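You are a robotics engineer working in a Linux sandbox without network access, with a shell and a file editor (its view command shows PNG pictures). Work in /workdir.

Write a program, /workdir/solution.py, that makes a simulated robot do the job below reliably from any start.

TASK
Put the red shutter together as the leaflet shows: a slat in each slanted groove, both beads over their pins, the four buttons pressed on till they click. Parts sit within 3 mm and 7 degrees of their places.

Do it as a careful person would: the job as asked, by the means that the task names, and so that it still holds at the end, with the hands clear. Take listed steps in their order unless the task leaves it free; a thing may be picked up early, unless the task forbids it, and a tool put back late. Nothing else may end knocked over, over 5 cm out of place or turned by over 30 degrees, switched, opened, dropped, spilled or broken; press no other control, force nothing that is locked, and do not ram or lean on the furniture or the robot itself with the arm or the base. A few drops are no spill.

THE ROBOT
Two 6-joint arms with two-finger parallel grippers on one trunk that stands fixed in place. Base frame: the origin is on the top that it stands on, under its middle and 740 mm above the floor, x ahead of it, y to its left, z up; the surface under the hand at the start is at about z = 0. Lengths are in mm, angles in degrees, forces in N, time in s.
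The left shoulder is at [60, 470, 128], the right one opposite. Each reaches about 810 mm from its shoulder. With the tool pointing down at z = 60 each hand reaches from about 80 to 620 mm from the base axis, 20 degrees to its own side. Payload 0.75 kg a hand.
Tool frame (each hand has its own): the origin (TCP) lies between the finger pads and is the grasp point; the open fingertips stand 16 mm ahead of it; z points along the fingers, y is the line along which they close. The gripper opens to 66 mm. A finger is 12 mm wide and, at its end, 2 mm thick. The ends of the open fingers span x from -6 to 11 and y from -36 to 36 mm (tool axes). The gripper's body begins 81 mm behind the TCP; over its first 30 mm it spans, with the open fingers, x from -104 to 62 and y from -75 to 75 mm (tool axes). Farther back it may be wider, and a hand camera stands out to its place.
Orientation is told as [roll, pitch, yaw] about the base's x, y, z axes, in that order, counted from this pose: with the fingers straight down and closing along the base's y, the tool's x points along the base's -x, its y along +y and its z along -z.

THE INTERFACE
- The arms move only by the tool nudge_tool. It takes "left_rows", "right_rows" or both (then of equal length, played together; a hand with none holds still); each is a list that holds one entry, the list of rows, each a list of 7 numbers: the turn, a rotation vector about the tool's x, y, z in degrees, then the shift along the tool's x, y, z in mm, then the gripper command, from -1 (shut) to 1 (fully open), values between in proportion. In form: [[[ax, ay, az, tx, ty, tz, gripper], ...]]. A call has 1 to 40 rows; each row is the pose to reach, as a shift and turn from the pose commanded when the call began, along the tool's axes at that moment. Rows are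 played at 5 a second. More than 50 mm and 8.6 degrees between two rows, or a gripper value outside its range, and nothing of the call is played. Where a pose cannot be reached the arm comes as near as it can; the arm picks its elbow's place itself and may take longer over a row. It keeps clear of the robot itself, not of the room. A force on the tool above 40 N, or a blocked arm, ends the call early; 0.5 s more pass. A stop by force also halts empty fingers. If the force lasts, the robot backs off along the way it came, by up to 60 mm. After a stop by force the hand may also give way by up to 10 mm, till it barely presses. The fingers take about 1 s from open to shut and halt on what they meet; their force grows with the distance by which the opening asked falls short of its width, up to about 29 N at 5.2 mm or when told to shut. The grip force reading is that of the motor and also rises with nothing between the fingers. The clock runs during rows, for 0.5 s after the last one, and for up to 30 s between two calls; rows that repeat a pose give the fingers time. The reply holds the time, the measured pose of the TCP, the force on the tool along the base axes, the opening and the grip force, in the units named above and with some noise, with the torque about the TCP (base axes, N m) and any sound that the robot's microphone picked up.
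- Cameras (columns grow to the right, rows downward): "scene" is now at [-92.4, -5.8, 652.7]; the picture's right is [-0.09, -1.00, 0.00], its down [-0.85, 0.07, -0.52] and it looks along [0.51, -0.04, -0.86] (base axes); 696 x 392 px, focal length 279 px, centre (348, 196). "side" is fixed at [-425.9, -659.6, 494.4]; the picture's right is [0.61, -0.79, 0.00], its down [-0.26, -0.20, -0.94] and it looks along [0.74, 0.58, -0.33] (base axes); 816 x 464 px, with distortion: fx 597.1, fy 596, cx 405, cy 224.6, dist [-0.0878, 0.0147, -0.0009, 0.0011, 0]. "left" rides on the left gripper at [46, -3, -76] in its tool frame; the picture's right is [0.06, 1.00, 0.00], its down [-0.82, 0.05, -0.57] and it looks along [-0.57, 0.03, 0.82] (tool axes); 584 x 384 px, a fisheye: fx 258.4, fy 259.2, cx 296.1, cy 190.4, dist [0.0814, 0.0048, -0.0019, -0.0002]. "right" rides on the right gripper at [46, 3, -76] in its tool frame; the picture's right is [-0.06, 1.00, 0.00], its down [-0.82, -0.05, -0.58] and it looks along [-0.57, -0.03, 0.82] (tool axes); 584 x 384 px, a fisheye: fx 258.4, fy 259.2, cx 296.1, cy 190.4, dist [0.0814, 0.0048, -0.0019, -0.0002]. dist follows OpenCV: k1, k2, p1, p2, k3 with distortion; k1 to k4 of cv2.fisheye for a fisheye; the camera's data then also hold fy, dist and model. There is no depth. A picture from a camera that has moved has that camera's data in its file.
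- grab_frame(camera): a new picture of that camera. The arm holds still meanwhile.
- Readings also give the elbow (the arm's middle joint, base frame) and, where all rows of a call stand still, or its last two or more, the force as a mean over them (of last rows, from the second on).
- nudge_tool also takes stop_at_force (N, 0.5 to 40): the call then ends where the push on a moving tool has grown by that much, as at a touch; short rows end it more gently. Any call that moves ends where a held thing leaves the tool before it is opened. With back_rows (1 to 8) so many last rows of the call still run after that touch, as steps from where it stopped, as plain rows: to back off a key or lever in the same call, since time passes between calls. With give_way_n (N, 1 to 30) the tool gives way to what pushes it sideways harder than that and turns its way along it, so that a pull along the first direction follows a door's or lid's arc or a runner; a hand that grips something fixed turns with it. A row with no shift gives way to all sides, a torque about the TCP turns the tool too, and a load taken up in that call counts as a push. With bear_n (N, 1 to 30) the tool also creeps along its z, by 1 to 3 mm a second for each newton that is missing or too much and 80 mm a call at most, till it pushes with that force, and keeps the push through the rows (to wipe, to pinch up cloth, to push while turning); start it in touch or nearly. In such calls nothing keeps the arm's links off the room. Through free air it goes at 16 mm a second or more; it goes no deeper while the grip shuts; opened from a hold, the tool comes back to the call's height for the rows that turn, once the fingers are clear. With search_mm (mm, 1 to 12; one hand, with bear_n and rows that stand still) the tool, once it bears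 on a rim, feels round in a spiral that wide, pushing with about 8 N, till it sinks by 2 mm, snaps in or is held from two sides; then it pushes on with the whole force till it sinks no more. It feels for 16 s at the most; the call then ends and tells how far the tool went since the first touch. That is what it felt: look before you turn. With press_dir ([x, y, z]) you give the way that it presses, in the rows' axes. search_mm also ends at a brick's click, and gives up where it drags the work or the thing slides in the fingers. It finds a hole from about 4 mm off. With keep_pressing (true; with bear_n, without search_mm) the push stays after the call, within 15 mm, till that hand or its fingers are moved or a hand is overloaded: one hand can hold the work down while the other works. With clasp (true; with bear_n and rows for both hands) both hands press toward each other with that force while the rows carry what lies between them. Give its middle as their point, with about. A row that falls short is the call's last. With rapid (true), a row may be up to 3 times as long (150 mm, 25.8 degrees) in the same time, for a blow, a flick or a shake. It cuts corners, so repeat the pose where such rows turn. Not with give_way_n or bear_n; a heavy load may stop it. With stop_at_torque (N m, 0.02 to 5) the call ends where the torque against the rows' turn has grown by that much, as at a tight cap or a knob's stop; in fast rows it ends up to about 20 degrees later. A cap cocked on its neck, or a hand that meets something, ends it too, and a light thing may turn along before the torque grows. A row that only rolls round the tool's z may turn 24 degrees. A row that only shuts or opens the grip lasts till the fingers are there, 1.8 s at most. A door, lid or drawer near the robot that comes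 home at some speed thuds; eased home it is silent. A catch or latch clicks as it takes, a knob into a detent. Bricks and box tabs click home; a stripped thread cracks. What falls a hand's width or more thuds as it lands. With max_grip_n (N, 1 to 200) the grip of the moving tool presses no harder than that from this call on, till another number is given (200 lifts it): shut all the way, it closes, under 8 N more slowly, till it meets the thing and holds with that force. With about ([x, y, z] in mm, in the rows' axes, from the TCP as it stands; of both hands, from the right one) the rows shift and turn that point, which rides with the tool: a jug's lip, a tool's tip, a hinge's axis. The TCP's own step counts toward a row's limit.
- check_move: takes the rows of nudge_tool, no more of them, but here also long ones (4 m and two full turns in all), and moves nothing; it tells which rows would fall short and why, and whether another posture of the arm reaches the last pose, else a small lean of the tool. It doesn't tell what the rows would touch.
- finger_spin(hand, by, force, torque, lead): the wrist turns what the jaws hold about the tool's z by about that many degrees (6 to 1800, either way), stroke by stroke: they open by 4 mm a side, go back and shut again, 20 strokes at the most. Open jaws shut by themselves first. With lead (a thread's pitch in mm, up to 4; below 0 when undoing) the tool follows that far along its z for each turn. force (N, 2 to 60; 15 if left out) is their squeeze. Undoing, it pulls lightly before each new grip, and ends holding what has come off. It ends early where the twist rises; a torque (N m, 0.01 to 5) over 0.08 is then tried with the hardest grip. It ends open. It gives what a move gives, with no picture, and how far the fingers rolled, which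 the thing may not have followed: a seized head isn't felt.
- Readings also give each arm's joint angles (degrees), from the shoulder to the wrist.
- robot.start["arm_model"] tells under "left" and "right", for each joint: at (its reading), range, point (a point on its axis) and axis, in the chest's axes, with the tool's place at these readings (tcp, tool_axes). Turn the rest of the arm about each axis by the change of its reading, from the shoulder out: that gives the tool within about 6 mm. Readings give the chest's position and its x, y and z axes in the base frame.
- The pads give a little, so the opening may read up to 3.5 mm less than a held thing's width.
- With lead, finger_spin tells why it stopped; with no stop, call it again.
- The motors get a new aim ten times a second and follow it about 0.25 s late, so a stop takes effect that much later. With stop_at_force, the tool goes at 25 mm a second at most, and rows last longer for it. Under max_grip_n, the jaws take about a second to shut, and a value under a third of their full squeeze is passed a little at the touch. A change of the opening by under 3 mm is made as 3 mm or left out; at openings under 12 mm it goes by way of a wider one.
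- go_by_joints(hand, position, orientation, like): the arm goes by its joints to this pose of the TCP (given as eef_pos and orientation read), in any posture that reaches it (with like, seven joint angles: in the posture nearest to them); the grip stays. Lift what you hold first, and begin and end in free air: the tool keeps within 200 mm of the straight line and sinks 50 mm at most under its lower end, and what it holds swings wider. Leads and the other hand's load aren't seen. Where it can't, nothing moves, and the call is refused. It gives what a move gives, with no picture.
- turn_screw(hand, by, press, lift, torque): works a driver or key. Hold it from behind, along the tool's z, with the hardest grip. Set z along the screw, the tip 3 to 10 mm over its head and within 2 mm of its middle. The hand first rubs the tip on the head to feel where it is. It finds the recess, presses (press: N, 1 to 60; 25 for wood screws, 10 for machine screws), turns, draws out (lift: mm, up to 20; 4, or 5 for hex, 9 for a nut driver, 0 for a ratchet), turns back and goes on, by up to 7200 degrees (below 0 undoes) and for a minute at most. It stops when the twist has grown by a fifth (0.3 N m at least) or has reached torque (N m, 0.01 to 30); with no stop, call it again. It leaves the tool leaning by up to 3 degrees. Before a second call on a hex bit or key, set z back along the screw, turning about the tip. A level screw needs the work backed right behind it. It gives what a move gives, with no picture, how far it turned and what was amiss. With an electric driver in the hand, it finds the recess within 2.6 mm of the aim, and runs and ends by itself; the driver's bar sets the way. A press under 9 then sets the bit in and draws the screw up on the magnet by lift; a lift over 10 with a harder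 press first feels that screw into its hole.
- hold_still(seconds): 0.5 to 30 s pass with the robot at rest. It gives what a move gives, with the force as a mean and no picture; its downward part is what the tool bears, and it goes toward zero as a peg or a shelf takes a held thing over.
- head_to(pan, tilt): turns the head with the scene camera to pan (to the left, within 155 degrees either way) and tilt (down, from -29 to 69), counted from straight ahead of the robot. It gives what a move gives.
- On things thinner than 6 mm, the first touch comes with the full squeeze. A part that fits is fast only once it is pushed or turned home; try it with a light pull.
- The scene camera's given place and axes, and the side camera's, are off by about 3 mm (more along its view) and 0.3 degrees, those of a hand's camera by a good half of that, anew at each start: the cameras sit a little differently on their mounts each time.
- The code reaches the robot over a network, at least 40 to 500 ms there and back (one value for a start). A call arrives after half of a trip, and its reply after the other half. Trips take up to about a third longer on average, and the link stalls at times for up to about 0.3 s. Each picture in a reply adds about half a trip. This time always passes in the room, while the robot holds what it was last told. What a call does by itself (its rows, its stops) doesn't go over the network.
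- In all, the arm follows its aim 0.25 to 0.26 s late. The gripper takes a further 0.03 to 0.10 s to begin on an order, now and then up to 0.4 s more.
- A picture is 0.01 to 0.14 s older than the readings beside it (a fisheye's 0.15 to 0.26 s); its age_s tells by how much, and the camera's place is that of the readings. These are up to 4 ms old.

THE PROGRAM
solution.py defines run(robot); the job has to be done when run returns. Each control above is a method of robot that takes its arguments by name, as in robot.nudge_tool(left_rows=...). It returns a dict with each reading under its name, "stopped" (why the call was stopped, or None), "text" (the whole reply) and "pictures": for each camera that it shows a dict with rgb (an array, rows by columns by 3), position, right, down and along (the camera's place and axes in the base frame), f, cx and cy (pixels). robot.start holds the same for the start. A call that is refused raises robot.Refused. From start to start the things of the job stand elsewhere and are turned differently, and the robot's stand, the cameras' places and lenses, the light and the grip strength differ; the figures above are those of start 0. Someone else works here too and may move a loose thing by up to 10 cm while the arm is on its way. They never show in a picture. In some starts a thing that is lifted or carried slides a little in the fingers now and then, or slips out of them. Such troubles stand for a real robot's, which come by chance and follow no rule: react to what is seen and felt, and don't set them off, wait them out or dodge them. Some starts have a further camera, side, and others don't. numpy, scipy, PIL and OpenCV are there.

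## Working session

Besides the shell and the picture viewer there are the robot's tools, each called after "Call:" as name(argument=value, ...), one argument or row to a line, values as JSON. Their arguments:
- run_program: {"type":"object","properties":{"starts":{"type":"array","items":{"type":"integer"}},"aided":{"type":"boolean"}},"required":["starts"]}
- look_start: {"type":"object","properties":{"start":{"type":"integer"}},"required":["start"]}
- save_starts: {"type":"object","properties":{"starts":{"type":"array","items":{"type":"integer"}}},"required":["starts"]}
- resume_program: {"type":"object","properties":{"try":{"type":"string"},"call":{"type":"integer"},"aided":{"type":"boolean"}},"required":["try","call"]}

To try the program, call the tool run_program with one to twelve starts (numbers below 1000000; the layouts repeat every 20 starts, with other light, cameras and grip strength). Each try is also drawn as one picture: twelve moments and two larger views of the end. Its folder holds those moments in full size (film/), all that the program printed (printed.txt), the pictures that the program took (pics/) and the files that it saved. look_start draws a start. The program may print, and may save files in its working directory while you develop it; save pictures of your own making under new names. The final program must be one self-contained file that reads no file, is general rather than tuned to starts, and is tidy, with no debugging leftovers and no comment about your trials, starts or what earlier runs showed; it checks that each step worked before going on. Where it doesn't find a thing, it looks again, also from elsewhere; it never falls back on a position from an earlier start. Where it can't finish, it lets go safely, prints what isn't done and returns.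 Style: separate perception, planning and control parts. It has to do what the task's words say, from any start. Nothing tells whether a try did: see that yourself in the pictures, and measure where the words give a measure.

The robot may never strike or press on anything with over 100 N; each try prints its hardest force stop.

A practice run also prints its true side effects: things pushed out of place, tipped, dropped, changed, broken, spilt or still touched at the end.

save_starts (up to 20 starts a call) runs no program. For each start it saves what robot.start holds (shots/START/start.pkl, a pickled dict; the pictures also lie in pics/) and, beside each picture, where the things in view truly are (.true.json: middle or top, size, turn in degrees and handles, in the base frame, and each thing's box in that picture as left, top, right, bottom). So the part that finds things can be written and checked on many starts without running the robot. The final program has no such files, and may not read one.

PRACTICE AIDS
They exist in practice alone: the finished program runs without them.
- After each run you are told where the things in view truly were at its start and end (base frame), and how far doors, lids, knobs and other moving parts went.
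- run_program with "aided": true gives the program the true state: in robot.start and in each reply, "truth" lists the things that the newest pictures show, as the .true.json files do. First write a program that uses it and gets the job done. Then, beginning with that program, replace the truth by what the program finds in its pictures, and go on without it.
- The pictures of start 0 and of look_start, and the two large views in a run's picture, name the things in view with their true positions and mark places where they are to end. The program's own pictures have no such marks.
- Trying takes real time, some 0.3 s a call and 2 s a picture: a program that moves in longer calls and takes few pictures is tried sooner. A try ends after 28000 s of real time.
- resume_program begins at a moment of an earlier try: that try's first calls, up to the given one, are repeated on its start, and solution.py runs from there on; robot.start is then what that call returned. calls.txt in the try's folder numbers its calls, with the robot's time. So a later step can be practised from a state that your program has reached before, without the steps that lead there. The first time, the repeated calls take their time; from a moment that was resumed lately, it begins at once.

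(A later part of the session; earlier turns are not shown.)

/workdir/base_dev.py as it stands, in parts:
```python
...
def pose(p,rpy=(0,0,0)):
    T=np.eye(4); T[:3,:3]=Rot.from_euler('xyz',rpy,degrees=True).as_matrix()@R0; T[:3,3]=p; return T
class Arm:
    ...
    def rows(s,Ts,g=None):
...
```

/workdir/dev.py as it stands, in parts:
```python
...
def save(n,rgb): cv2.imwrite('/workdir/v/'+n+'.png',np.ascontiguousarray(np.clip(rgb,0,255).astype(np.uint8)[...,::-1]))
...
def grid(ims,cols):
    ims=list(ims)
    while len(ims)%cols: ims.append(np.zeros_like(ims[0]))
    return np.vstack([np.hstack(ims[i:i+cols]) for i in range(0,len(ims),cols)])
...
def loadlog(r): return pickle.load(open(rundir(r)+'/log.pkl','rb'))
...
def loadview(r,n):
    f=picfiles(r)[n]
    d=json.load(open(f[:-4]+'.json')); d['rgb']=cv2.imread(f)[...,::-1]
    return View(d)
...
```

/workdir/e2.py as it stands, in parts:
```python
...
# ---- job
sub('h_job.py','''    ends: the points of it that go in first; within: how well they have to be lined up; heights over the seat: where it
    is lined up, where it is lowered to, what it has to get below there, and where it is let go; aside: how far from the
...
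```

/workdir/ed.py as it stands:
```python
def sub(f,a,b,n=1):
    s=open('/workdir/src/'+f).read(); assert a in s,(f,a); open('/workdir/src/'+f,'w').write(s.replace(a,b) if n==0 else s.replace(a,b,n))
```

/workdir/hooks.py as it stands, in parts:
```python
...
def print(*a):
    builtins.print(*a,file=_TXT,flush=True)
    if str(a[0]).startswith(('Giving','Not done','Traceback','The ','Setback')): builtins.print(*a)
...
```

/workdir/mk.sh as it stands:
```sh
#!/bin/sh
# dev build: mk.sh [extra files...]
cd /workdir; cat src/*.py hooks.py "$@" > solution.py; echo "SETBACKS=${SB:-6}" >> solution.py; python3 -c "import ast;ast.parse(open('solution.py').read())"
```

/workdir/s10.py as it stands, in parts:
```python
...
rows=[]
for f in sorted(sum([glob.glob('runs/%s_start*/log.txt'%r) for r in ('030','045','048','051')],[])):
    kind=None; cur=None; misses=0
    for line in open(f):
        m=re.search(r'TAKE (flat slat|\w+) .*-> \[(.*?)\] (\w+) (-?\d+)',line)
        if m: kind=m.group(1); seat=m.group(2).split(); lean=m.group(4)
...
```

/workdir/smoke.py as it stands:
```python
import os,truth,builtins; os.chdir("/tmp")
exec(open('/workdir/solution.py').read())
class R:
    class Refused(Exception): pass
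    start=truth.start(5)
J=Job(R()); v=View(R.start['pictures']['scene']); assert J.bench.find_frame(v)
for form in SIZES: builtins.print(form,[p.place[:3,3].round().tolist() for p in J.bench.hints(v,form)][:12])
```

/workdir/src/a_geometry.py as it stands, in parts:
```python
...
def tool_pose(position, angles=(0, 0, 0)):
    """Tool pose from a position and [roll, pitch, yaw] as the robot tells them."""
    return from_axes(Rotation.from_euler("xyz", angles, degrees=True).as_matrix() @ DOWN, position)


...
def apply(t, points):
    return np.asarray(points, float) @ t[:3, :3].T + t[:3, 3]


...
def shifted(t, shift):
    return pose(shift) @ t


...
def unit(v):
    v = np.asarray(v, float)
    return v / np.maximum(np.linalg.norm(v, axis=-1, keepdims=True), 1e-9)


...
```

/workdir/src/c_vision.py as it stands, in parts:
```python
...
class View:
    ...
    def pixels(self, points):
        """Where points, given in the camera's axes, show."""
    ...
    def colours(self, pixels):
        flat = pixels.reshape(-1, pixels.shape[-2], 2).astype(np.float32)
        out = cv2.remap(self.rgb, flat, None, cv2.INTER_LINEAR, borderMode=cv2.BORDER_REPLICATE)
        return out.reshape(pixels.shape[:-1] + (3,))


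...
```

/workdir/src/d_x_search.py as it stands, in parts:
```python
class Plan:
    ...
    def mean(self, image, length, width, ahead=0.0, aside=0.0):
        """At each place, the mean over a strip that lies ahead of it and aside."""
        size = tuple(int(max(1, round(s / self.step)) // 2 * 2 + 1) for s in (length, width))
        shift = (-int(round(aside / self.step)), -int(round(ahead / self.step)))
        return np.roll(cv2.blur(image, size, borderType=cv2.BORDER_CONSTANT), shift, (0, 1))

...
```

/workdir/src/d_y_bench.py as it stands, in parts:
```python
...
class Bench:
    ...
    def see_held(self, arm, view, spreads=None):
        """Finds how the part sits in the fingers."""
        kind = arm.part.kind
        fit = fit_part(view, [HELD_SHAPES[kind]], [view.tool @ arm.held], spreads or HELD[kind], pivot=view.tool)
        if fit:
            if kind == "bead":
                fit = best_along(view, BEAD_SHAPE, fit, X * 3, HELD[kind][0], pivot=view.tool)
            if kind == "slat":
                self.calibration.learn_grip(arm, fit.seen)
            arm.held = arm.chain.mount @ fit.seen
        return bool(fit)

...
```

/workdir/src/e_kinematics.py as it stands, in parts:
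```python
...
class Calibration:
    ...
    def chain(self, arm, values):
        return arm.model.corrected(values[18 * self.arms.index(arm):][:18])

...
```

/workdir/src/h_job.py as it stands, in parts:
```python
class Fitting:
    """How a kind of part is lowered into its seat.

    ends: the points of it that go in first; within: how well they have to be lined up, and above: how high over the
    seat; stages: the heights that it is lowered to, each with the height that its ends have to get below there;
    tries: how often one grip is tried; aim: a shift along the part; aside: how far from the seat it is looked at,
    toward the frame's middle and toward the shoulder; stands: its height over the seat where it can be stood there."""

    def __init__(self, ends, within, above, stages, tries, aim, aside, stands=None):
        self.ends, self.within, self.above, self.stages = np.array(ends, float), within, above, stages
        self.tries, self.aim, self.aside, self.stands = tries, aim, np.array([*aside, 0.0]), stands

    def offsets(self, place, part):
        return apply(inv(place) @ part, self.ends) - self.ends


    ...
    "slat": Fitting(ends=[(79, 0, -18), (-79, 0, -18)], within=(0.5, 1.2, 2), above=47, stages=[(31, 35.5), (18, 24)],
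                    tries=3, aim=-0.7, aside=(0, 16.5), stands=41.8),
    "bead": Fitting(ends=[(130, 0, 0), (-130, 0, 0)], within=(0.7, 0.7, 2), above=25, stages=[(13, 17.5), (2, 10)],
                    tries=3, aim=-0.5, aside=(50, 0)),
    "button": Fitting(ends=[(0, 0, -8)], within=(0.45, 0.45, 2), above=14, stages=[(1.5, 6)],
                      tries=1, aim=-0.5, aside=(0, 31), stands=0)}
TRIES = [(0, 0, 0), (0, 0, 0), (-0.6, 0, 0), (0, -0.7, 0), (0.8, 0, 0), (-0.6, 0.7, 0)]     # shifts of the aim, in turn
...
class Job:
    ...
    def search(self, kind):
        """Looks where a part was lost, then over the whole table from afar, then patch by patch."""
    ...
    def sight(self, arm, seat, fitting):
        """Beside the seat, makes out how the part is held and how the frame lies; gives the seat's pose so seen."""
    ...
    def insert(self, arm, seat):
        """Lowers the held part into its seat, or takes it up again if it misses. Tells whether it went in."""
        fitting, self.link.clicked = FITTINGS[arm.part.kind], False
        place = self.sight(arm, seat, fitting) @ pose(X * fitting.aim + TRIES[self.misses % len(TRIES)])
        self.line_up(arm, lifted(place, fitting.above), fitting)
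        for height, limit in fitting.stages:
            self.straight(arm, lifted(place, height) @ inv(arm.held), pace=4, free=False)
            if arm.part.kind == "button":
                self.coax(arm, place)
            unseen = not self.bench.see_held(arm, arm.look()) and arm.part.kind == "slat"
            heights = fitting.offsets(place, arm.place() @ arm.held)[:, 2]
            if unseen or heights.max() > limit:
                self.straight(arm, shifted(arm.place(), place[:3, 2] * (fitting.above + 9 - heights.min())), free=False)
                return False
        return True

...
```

View /workdir/v/a.png

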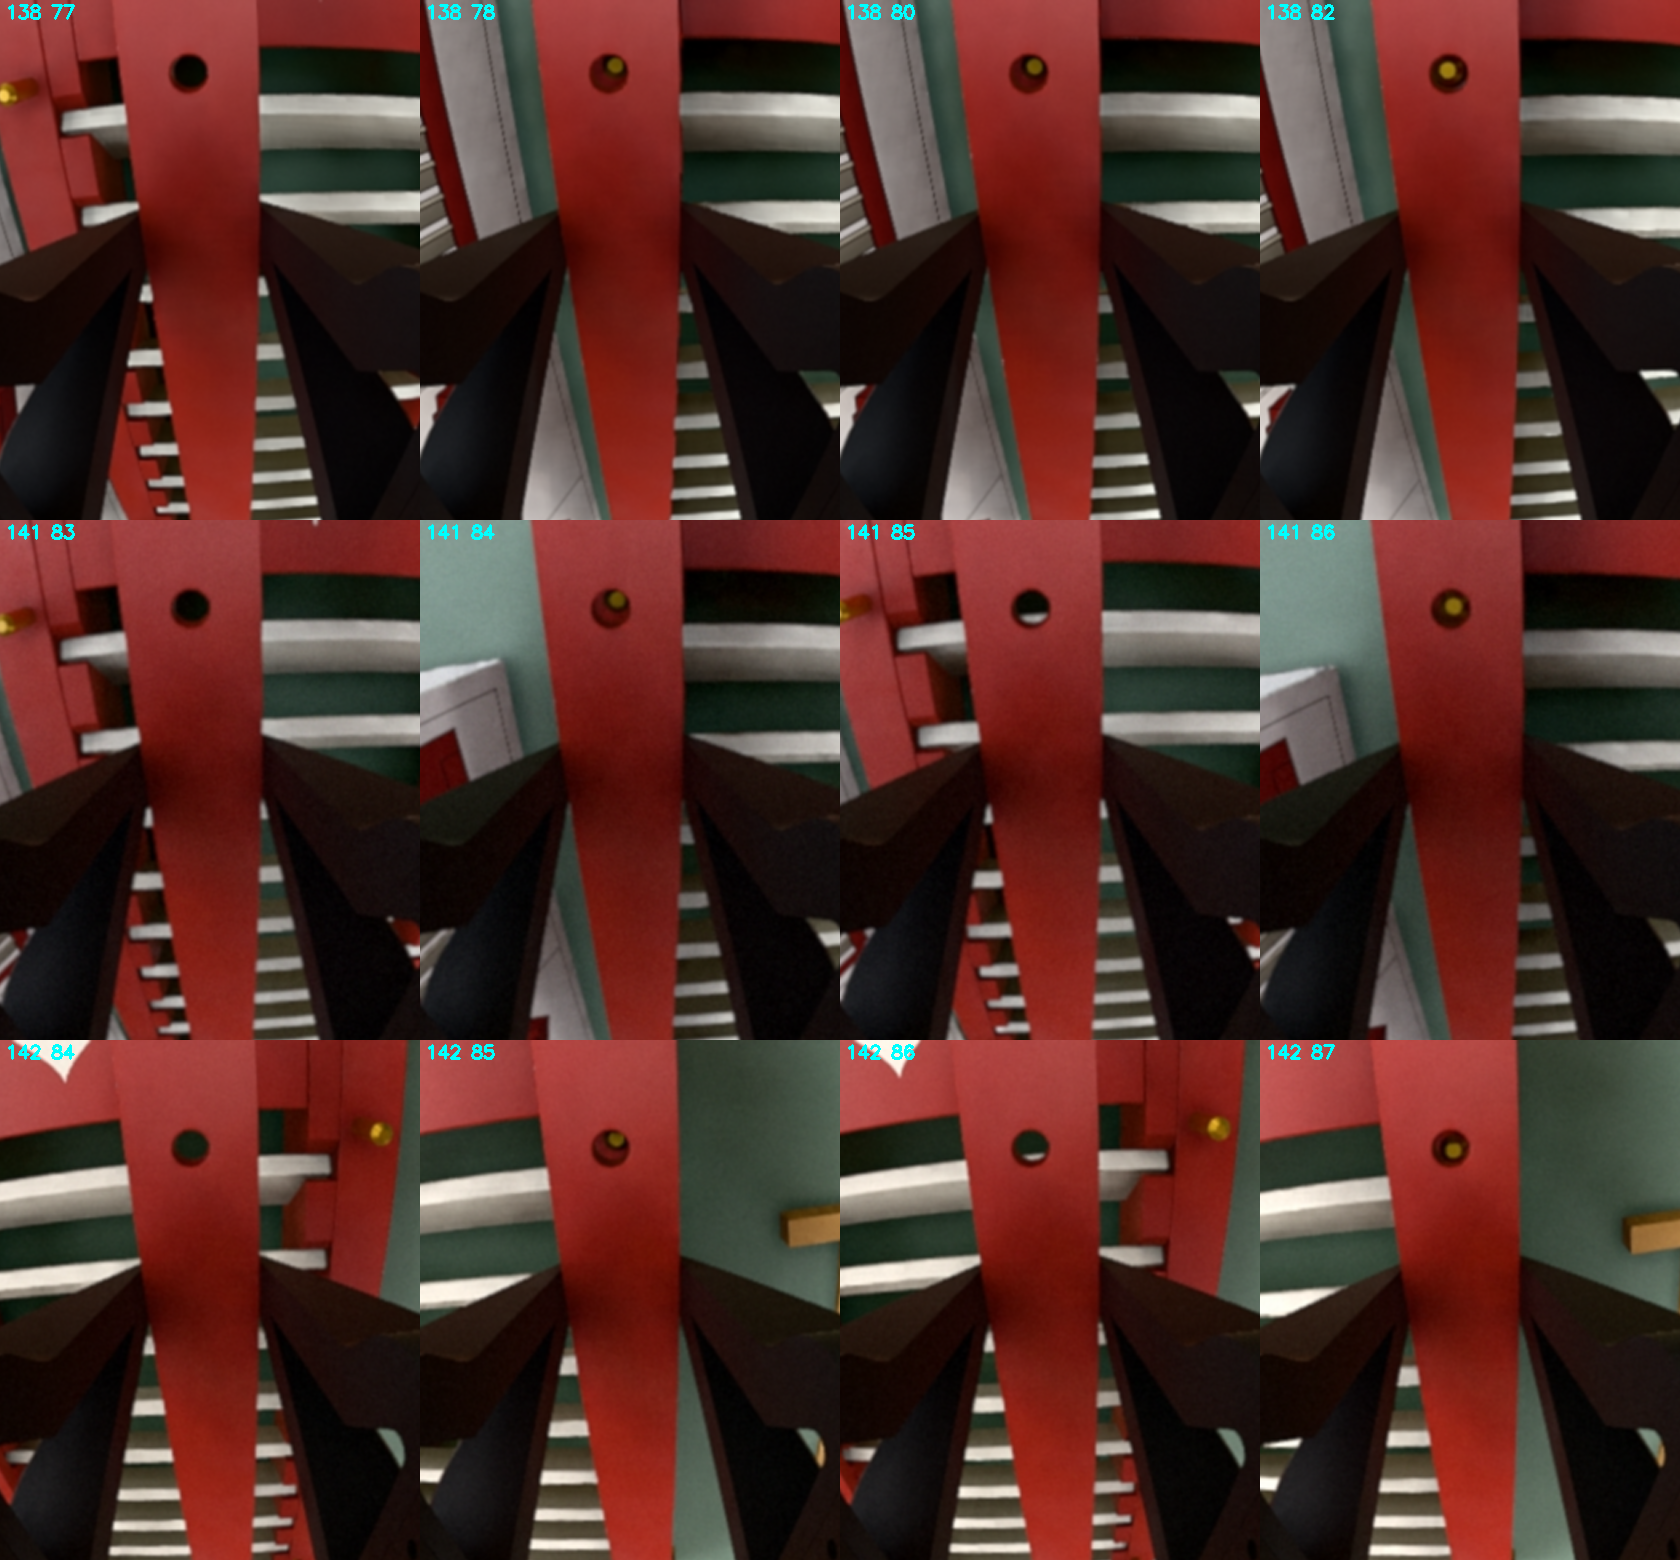

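```bash
cd /workdir; cat > t88.py <<'E'
from dev import *
import re
ims=[];rows=[]
for f in sorted(sum([glob.glob('runs/%s_start*/log.txt'%r) for r in ('030','045','048','051','055','056')],[])):
    r=f.split('/')[1]; kind=None; last=None; misses=0
    for line in open(f):
        m=re.search(r'TAKE (flat slat|\w+) .*-> \[(.*?)\] (\w+) (-?\d+)',line)
        if m: kind=m[1]; seat=m[2].split()[0]; arm=m[3]
        if kind!='bead': continue
        if 'above' in line: first=True
        m=re.search(r'p(\d+) stage \[(.*?)\]',line)
        if m and first: last=[r,int(m[1]),arm,seat,np.array(m[2].split(),float),False,misses]; rows.append(last); first=False
        if 'MISS' in line: last[5]=True; misses+=1
        if 'last [' in line: misses=0
out=[]
for r,n,arm,seat,st,miss,misses in rows:
    L=loadlog(r); F=[l for l in L if l[0]=='fit' and l[1]==n and l[3]=='BEAD_SHAPE']; l=max(F,key=lambda l:l[10]); v=loadview(r,n); seen=l[9]
    # plan view of the hole at the level of the pin's tip
    g=np.arange(-6,6.01,0.1); z=np.clip(70-55.5-st[2],-4.5,4.5); x,y=np.meshgrid(g,g,indexing='ij')
    c=v.colours(v.pixels(apply(seen,np.stack([x-130,y,0*x+z],-1))))
    w=np.clip(c[...,1]-c[...,2]-10,0,None)*(c[...,1]>0.6*c[...,0])*(np.hypot(x,y)<4.5); w=w*(w>0.6*w.max())
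    p=np.array([(w*x).sum(),(w*y).sum()])/max(w.sum(),1e-9)
    out.append((r,n,arm,seat,st,miss,misses,p))
    if miss:
        print(r,n,arm,seat,misses,'model',st[[0,1,2,5]],'pin in hole',p.round(1))
        im=cv2.resize(c,None,fx=1.6,fy=1.6).clip(0,255).astype(np.uint8)[:,::-1].copy(); cv2.putText(im,r[-3:]+' '+arm[0]+seat,(5,18),0,.5,(0,255,255),1); ims.append(im)
for arm in('left','right'):
    for seat in('86.','-86.'):
        S=[o for o in out if o[2]==arm and o[3]==seat and not o[5] and not o[6]]
        P=np.array([o[7] for o in S]); M=np.array([o[4][:2] for o in S])
        print(arm,seat,len(S),'pin',P.mean(0),P.std(0),'model',M.mean(0),M.std(0))
save('a',grid(ims,8))
E
python3 t88.py
```

```text
030_start43 79 right 86. 0 model [ 0.6 -0.2 18.6 -0.1] pin in hole [-0.2  0.8]
030_start43 85 left -86. 0 model [ 0.8 -0.8 15.1 -0.5] pin in hole [-0.5  0.3]
030_start45 87 left -86. 0 model [-0.2 -1.3 16.6 -0.4] pin in hole [1.  0.8]
045_start86 81 right 86. 0 model [ 0.3 -0.4 18.6 -0. ] pin in hole [-0.5  0.8]
048_start103 81 right 86. 0 model [ 0.9 -0.1 18.5  0. ] pin in hole [-0.3  0.2]
048_start103 83 right 86. 1 model [ 0.2 -0.2 18.7 -0. ] pin in hole [0. 0.]
048_start104 78 right 86. 0 model [ 0.8  0.2 18.1  0. ] pin in hole [-0.3  0.7]
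051_start112 80 right 86. 0 model [ 1.2 -1.6 20.  -0.4] pin in hole [-1.1  1. ]
051_start112 82 right 86. 1 model [ 0.9 -1.  19.3 -0.2] pin in hole [-0.9  0.9]
051_start112 84 right 86. 2 model [ 1.  -0.1 18.9  0. ] pin in hole [-0.5  0.7]
051_start112 90 right 86. 3 model [ 0.7 -0.5 19.5 -0.4] pin in hole [-0.5  0.7]
051_start112 92 right 86. 4 model [-0.1 -0.5 19.5 -0. ] pin in hole [-1.  1.]
055_start126 98 right 86. 0 model [ 0.9 -0.7 19.1 -0.1] pin in hole [-0.4  0.8]
055_start126 100 right 86. 1 model [ 0.8 -0.3 19.1 -0. ] pin in hole [-0.5  0.8]
055_start126 102 right 86. 2 model [ 1.3  0.2 17.7  0.1] pin in hole [-0.4  0.7]
055_start126 105 right 86. 3 model [ 0.8 -0.7 19.5 -0.5] pin in hole [0. 0.]
055_start126 107 right 86. 4 model [-0.5 -0.4 18.9 -0.2] pin in hole [0. 0.]
055_start127 107 left -86. 0 model [ 0.8 -1.7 16.1 -0.8] pin in hole [-0.3  0.6]
056_start138 78 right 86. 0 model [ 1.1 -1.  18.8  0. ] pin in hole [-0.7  1. ]
056_start138 80 right 86. 1 model [ 1.2 -1.1 18.5 -0. ] pin in hole [-1.1  0.9]
056_start141 84 right 86. 0 model [ 0.7 -0.7 19.5 -0. ] pin in hole [-0.7  1. ]
056_start142 85 right -86. 0 model [ 0.9  0.2 18.2  0.3] pin in hole [-0.8  0.9]
left 86. 22 pin [ 0.23 -0.17] [0.51 0.38] model [ 0.07 -0.55] [0.49 0.4 ]
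left -86. 42 pin [0.6  0.38] [0.41 0.31] model [-0.41  0.04] [0.29 0.35]
right 86. 37 pin [0.09 0.24] [0.45 0.38] model [-0.42  0.19] [2.41 0.45]
right -86. 22 pin [ 0.47 -0.04] [0.4  0.48] model [-0.2  0. ] [0.37 0.31]
```

View /workdir/v/a.png

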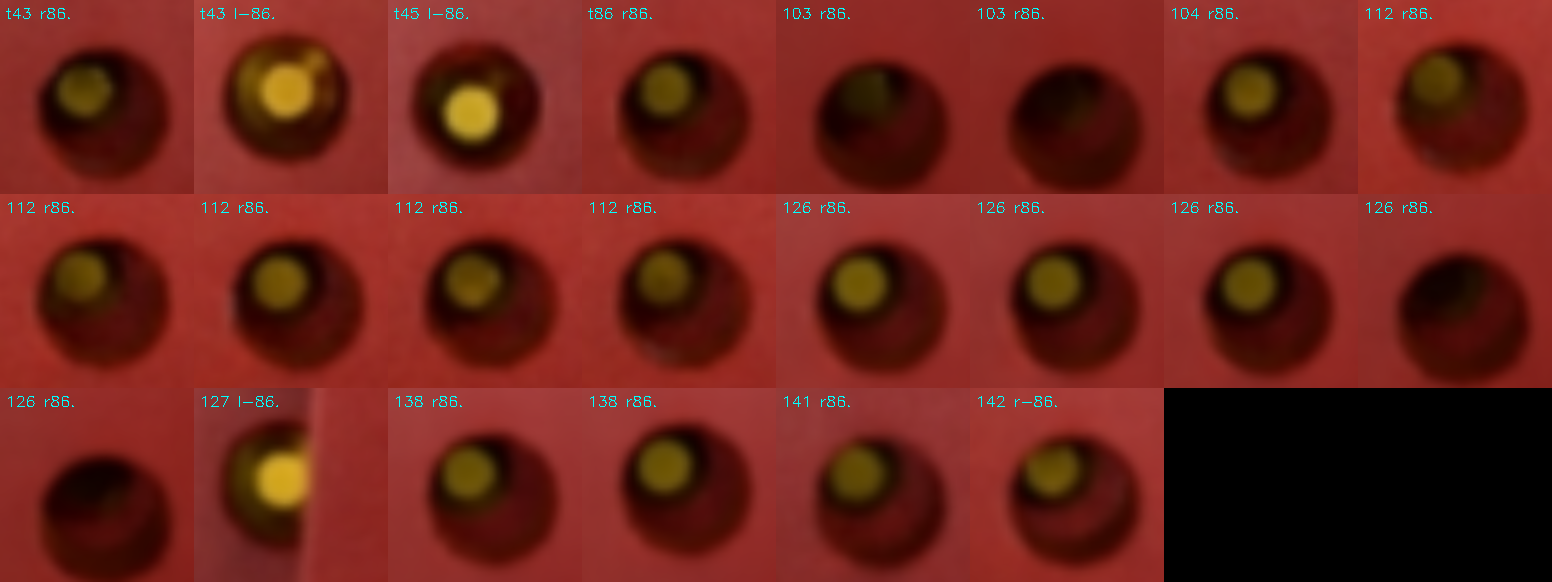

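```bash
cd /workdir; cat > t89.py <<'E'
from dev import *
import re
rows=[]
for f in sorted(sum([glob.glob('runs/%s_start*/log.txt'%r) for r in ('045','048','051','055','056')],[])):
    r=f.split('/')[1]; kind=None; L=None
    for line in open(f):
        m=re.search(r'TAKE (flat slat|\w+) .*-> \[(.*?)\] (\w+) (-?\d+)',line)
        if m: kind=m[1]; seat=tuple(float(x) for x in m[2].split()[:2])
        if kind!='button': continue
        m=re.search(r'above \[(.*?)\] (\w+)',line)
        if m: cur=dict(r=r,above=np.array(m[1].split(),float),arm=m[2],coax=[],seat=seat,miss=False); rows.append(cur)
        m=re.search(r'coax \[(.*?)\] -> \[(.*?)\]',line)
        if m: cur['coax'].append(np.array(m[1].split(),float))
        if 'MISS' in line: cur['miss']=True
        m=re.search(r'p(\d+) stage \[(.*?)\]',line)
        if m:
            L=L or loadlog(r); c=[l[2] for l in L if l[0]=='pic' and l[1]==int(m[1])][0]; rep=[l[4] for l in L if l[0]=='call' and l[1]<=c and cur['arm']+'_eef_pos' in l[4]][-1]
            T=tool_pose(rep[cur['arm']+'_eef_pos'],rep[cur['arm']+'_orientation']); px=unit(-T[:3,0]*[1,1,0]); py=np.cross(Z,px)
            o=unit((T[:3,3]-[60,470 if cur['arm']=='left' else -470,0])*[1,1,0]); cur['out']=np.array([o@px,o@py]); cur['stage']=np.array(m[2].split(),float)
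rows=[r for r in rows if 'out' in r]
rad=lambda r,v: np.array([v[:2]@r['out'],np.cross(np.r_[r['out'],0],np.r_[v[:2],0])[2]])
print(len(rows),'out angle',np.percentile([np.degrees(np.arctan2(r['out'][1],r['out'][0])) for r in rows],[0,5,25,50,75,95,100]))
for r in rows:
    if len(r['coax'])>1: print(r['r'],r['arm'],r['seat'],'ang %4.0f'%np.degrees(np.arctan2(r['out'][1],r['out'][0])),'above',rad(r,r['above']).round(1),'stuck',rad(r,r['coax'][0]).round(1),r['coax'][0][2],len(r['coax'])-1,'MISS'*r['miss'])
for arm in('left','right'):
  for sx in (86,-86):
    S=[r for r in rows if r['arm']==arm and r['seat'][0]==sx]; ok=[r for r in S if len(r['coax'])==1]
    print(arm,sx,len(S),len(ok),'above',np.mean([rad(r,r['above']) for r in ok],0),'in',np.mean([rad(r,r['coax'][0]) for r in ok],0),np.std([rad(r,r['coax'][0]) for r in ok],0))
E
python3 t89.py
```

```text
221 out angle [-143.67   -9.78   -5.46   -0.7     4.65   25.11  135.93]
045_start77 right (86.0, -130.0) ang   -9 above [-0.1 -0. ] stuck [1.4 0. ] 7.1 2 
045_start81 left (86.0, 130.0) ang  136 above [ 0.2 -0.2] stuck [1.9 1.1] 5.5 2 
045_start82 right (-86.0, -130.0) ang   -1 above [0.3 0.7] stuck [ 2.3 -0.2] 5.7 1 
045_start83 right (86.0, -130.0) ang   -7 above [0.2 0.2] stuck [ 0.9 -0.1] 7.0 2 
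045_start83 left (86.0, 130.0) ang  -10 above [-0.2 -0.4] stuck [ 0.8 -0.5] 6.8 1 
045_start83 left (-86.0, 130.0) ang   -4 above [ 0.  -0.5] stuck [ 1.1 -0.6] 7.0 1 
045_start84 right (86.0, -130.0) ang   -7 above [ 0.3 -0.2] stuck [0.8 0.1] 6.8 1 
045_start86 right (86.0, -130.0) ang   -6 above [0.1 0. ] stuck [ 1.7 -0.1] 6.4 1 
045_start86 left (86.0, 130.0) ang  114 above [ 0.2 -0.2] stuck [ 1.  -0.4] 7.5 2 
045_start87 right (86.0, -130.0) ang    3 above [-0.1  0.3] stuck [ 1.7 -0. ] 6.7 2 
048_start101 right (86.0, -130.0) ang   -9 above [0.2 0.2] stuck [1.2 0.2] 5.7 1 
048_start102 left (86.0, 130.0) ang   -7 above [ 0.8 -0.3] stuck [ 2.2 -0.2] 6.2 2 
048_start103 left (86.0, 130.0) ang  -10 above [ 0.4 -0.3] stuck [ 0.2 -0.2] 5.5 1 
048_start106 left (86.0, 130.0) ang  114 above [-0. -2.] stuck [0.1 0.2] 7.3 1 MISS
048_start108 left (86.0, 130.0) ang    3 above [0.3 0.6] stuck [ 1.6 -0.4] 5.5 2 
048_start109 left (86.0, 130.0) ang   -4 above [-0.1  0.6] stuck [ 1.6 -0.3] 6.9 2 
048_start109 right (-86.0, -130.0) ang   -3 above [-0.1 -0.3] stuck [ 2.1 -0.1] 7.0 1 
051_start112 right (-86.0, -130.0) ang   25 above [-0.5  0.2] stuck [ 2.6 -0.7] 6.8 1 
051_start113 left (86.0, 130.0) ang    3 above [0.2 0.2] stuck [ 0.2 -0.6] 8.2 1 
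051_start113 left (-86.0, 130.0) ang    9 above [0.5 0.4] stuck [0.5 0.1] 7.2 1 
051_start114 right (86.0, -130.0) ang    5 above [0.  0.3] stuck [1.1 0. ] 6.8 1 
051_start114 right (-86.0, -130.0) ang    1 above [0.  0.4] stuck [1.4 0.4] 6.7 1 
051_start115 right (86.0, -130.0) ang   -7 above [ 0.1 -0.4] stuck [1.6 0.5] 6.5 1 
051_start116 left (86.0, 130.0) ang    1 above [0.4 0.3] stuck [ 2. -0.] 5.8 2 
051_start117 right (86.0, -130.0) ang  -10 above [-0.6 -0.7] stuck [0.7 0. ] 6.6 1 
051_start118 right (-86.0, -130.0) ang    4 above [ 0.4 -0.4] stuck [ 1.4 -0. ] 6.5 1 
051_start121 left (86.0, 130.0) ang  136 above [ 0.1 -0.6] stuck [0.9 0.6] 7.7 2 
051_start123 right (86.0, -130.0) ang   -7 above [-0.5  0.9] stuck [1.3 0.8] 6.8 2 
051_start123 left (-86.0, 130.0) ang   -5 above [-0.1 -0.5] stuck [1.7 0.4] 5.5 2 
055_start124 left (-86.0, 130.0) ang    2 above [-0.4 -0.4] stuck [1.3 0.3] 6.8 2 
055_start125 right (86.0, -130.0) ang   -6 above [ 0.2 -0.4] stuck [1.8 0.6] 6.4 1 
055_start125 right (-86.0, 130.0) ang    9 above [-0.2  0. ] stuck [-0.3 -0.1] 4.7 1 
055_start126 left (86.0, 130.0) ang  134 above [-0.2  0.1] stuck [1.2 1.2] 6.4 1 
055_start126 right (-86.0, -130.0) ang  -11 above [-0.7  1. ] stuck [ 1.7 -0.1] 6.8 1 
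055_start128 right (86.0, -130.0) ang   -2 above [ 0.4 -0.2] stuck [ 0.8 -0.1] 8.5 2 
055_start129 left (86.0, 130.0) ang   -4 above [0.3 0.4] stuck [ 1.9 -0.3] 7.2 2 
055_start129 left (-86.0, 130.0) ang   -2 above [-0.2 -0.6] stuck [-0.4 -0. ] 7.6 1 
055_start131 left (86.0, 130.0) ang   -9 above [-0.2  0.3] stuck [ 1.4 -0.1] 6.9 2 
055_start135 right (-86.0, -130.0) ang    7 above [-0.4  0.2] stuck [2.2 0. ] 6.5 1 
056_start137 right (-86.0, -130.0) ang    5 above [0.5 0.2] stuck [ 1.5 -0.2] 6.5 1 
056_start138 right (86.0, -130.0) ang  -10 above [ 0.4 -0.5] stuck [1.8 0.1] 5.8 1 
056_start138 right (-86.0, -130.0) ang    5 above [-0.3 -0.1] stuck [1.9 0. ] 6.7 1 
056_start139 left (-86.0, 130.0) ang    5 above [-0.7  0.2] stuck [1.2 0.3] 6.8 1 
056_start140 right (-86.0, -130.0) ang   -5 above [-0.4 -0.1] stuck [1.7 0.4] 6.5 1 
056_start142 right (-86.0, -130.0) ang   -1 above [0.3 0.4] stuck [ 1.3 -0.2] 6.8 1 
056_start147 left (86.0, 130.0) ang   54 above [-0.5  0.1] stuck [-0.2  0.1] 5.8 1 
left 86 57 42 above [ 0.07 -0.17] in [ 0.02 -0.09] [0.52 0.53]
left -86 47 41 above [-0.11 -0.02] in [0.19 0.03] [0.35 0.5 ]
right 86 56 43 above [-0.05  0.01] in [0.17 0.27] [0.45 0.29]
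right -86 61 49 above [0.07 0.05] in [0.33 0.12] [0.4  0.32]
```

```bash
cd /workdir; python3 - <<'E'
from ed import sub
sub('g_arm.py','''    tries: how often one grip is tried; aim: a shift along the part; aside: how far from the seat it is looked at,
    toward the frame's middle and toward the shoulder; stands: its height over the seat where it can be stood there."""
''','''    tries: how often one grip is tried; aim: a shift along the part, and one toward the shoulder, since an arm that
    bears on something slides outward; aside: how far from the seat it is looked at, toward the frame's middle and
    toward the shoulder; stands: its height over the seat where it can be stood there."""
''')
sub('g_arm.py','tries=3, aim=-0.7,','tries=3, aim=(-0.7, 0),')
sub('g_arm.py','tries=3, aim=-0.5,','tries=3, aim=(0, 0.85),')
sub('g_arm.py','tries=1, aim=-0.5,','tries=1, aim=(0, 0.65),')
sub('h_job.py','''        place = self.sight(arm, seat, fitting) @ pose(X * fitting.aim + TRIES[self.misses % len(TRIES)])
''','''        place = self.sight(arm, seat, fitting) @ pose(X * fitting.aim[0] + TRIES[self.misses % len(TRIES)])
        place = shifted(place, fitting.aim[1] * unit((arm.chain.shoulder - place[:3, 3]) * [1, 1, 0]))
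''')
E
cp -r src bak/src_058; SB=14 ./mk.sh; python3 smoke.py 2>&1 | tail -2 | cut -c1-100; python3 lint.py | grep -v "unused local" | head; awk 'length>120' src/*.py; timeout 200 python3 fuzz.py 200:204 | head -3
```

```text
bead [[139.0, -102.0, 16.0], [97.0, -105.0, 16.0]]
button [[120.0, 272.0, 8.0], [122.0, -372.0, 8.0], [-36.0, -98.0, 8.0], [96.0, 158.0, 8.0], [254.0, 
undefined go run
unused def restore
unused def carry_on
unused def __getattr__
unused global restore
unused global carry_on
unused attr camera
blank3 []
200(18s) 201(24s) 202(23s) 203(26s) 
12 Setback: a slat was not gripped.
6 pass_slat
Traceback (most recent call last):
  File "<stdin>", line 2, in <module>
  File "/workdir/ed.py", line 2, in sub
    s=open('/workdir/src/'+f).read(); assert a in s,(f,a); open('/workdir/src/'+f,'w').write(s.replace(a,b) if n==0 else s.replace(a,b,n))
                                             ^^^^^^
AssertionError: ('g_arm.py', '    tries: how often one grip is tried; aim: a shift along the part; aside: how far from the seat it is looked at,\n    toward the frame\'s middle and toward the shoulder; stands: its height over the seat where it can be stood there."""\n')
```

```bash
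cd /workdir; grep -l "class Fitting" src/*; python3 - <<'E'
from ed import sub
F='h_job.py'
sub(F,'''    tries: how often one grip is tried; aim: a shift along the part; aside: how far from the seat it is looked at,
    toward the frame's middle and toward the shoulder; stands: its height over the seat where it can be stood there."""
''','''    tries: how often one grip is tried; aim: a shift along the part, and one toward the shoulder, since an arm that
    bears on something slides outward; aside: how far from the seat it is looked at, toward the frame's middle and
    toward the shoulder; stands: its height over the seat where it can be stood there."""
''')
sub(F,'tries=3, aim=-0.7,','tries=3, aim=(-0.7, 0),')
sub(F,'tries=3, aim=-0.5,','tries=3, aim=(0, 0.85),')
sub(F,'tries=1, aim=-0.5,','tries=1, aim=(0, 0.65),')
sub(F,'''        place = self.sight(arm, seat, fitting) @ pose(X * fitting.aim + TRIES[self.misses % len(TRIES)])
''','''        place = self.sight(arm, seat, fitting) @ pose(X * fitting.aim[0] + TRIES[self.misses % len(TRIES)])
        place = shifted(place, fitting.aim[1] * unit((arm.chain.shoulder - place[:3, 3]) * [1, 1, 0]))
''')
E
rm -rf bak/src_058; cp -r src bak/src_058; SB=14 ./mk.sh; grep -n "aim=" solution.py; python3 smoke.py 2>&1 | tail -1 | cut -c1-100; awk 'length>120' src/*.py; timeout 200 python3 fuzz.py 200:204 2>&1 | head -3
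```

```text
src/h_job.py
1463:                    tries=3, aim=(-0.7, 0), aside=(0, 16.5), stands=41.8),
1465:                    tries=3, aim=(0, 0.85), aside=(50, 0)),
1467:                      tries=1, aim=(0, 0.65), aside=(0, 31), stands=0)}
button [[120.0, 272.0, 8.0], [122.0, -372.0, 8.0], [-36.0, -98.0, 8.0], [96.0, 158.0, 8.0], [254.0, 
200(19s) 201(22s) 202(23s) 203(26s) 
12 Setback: a slat was not gripped.
6 pass_slat
```

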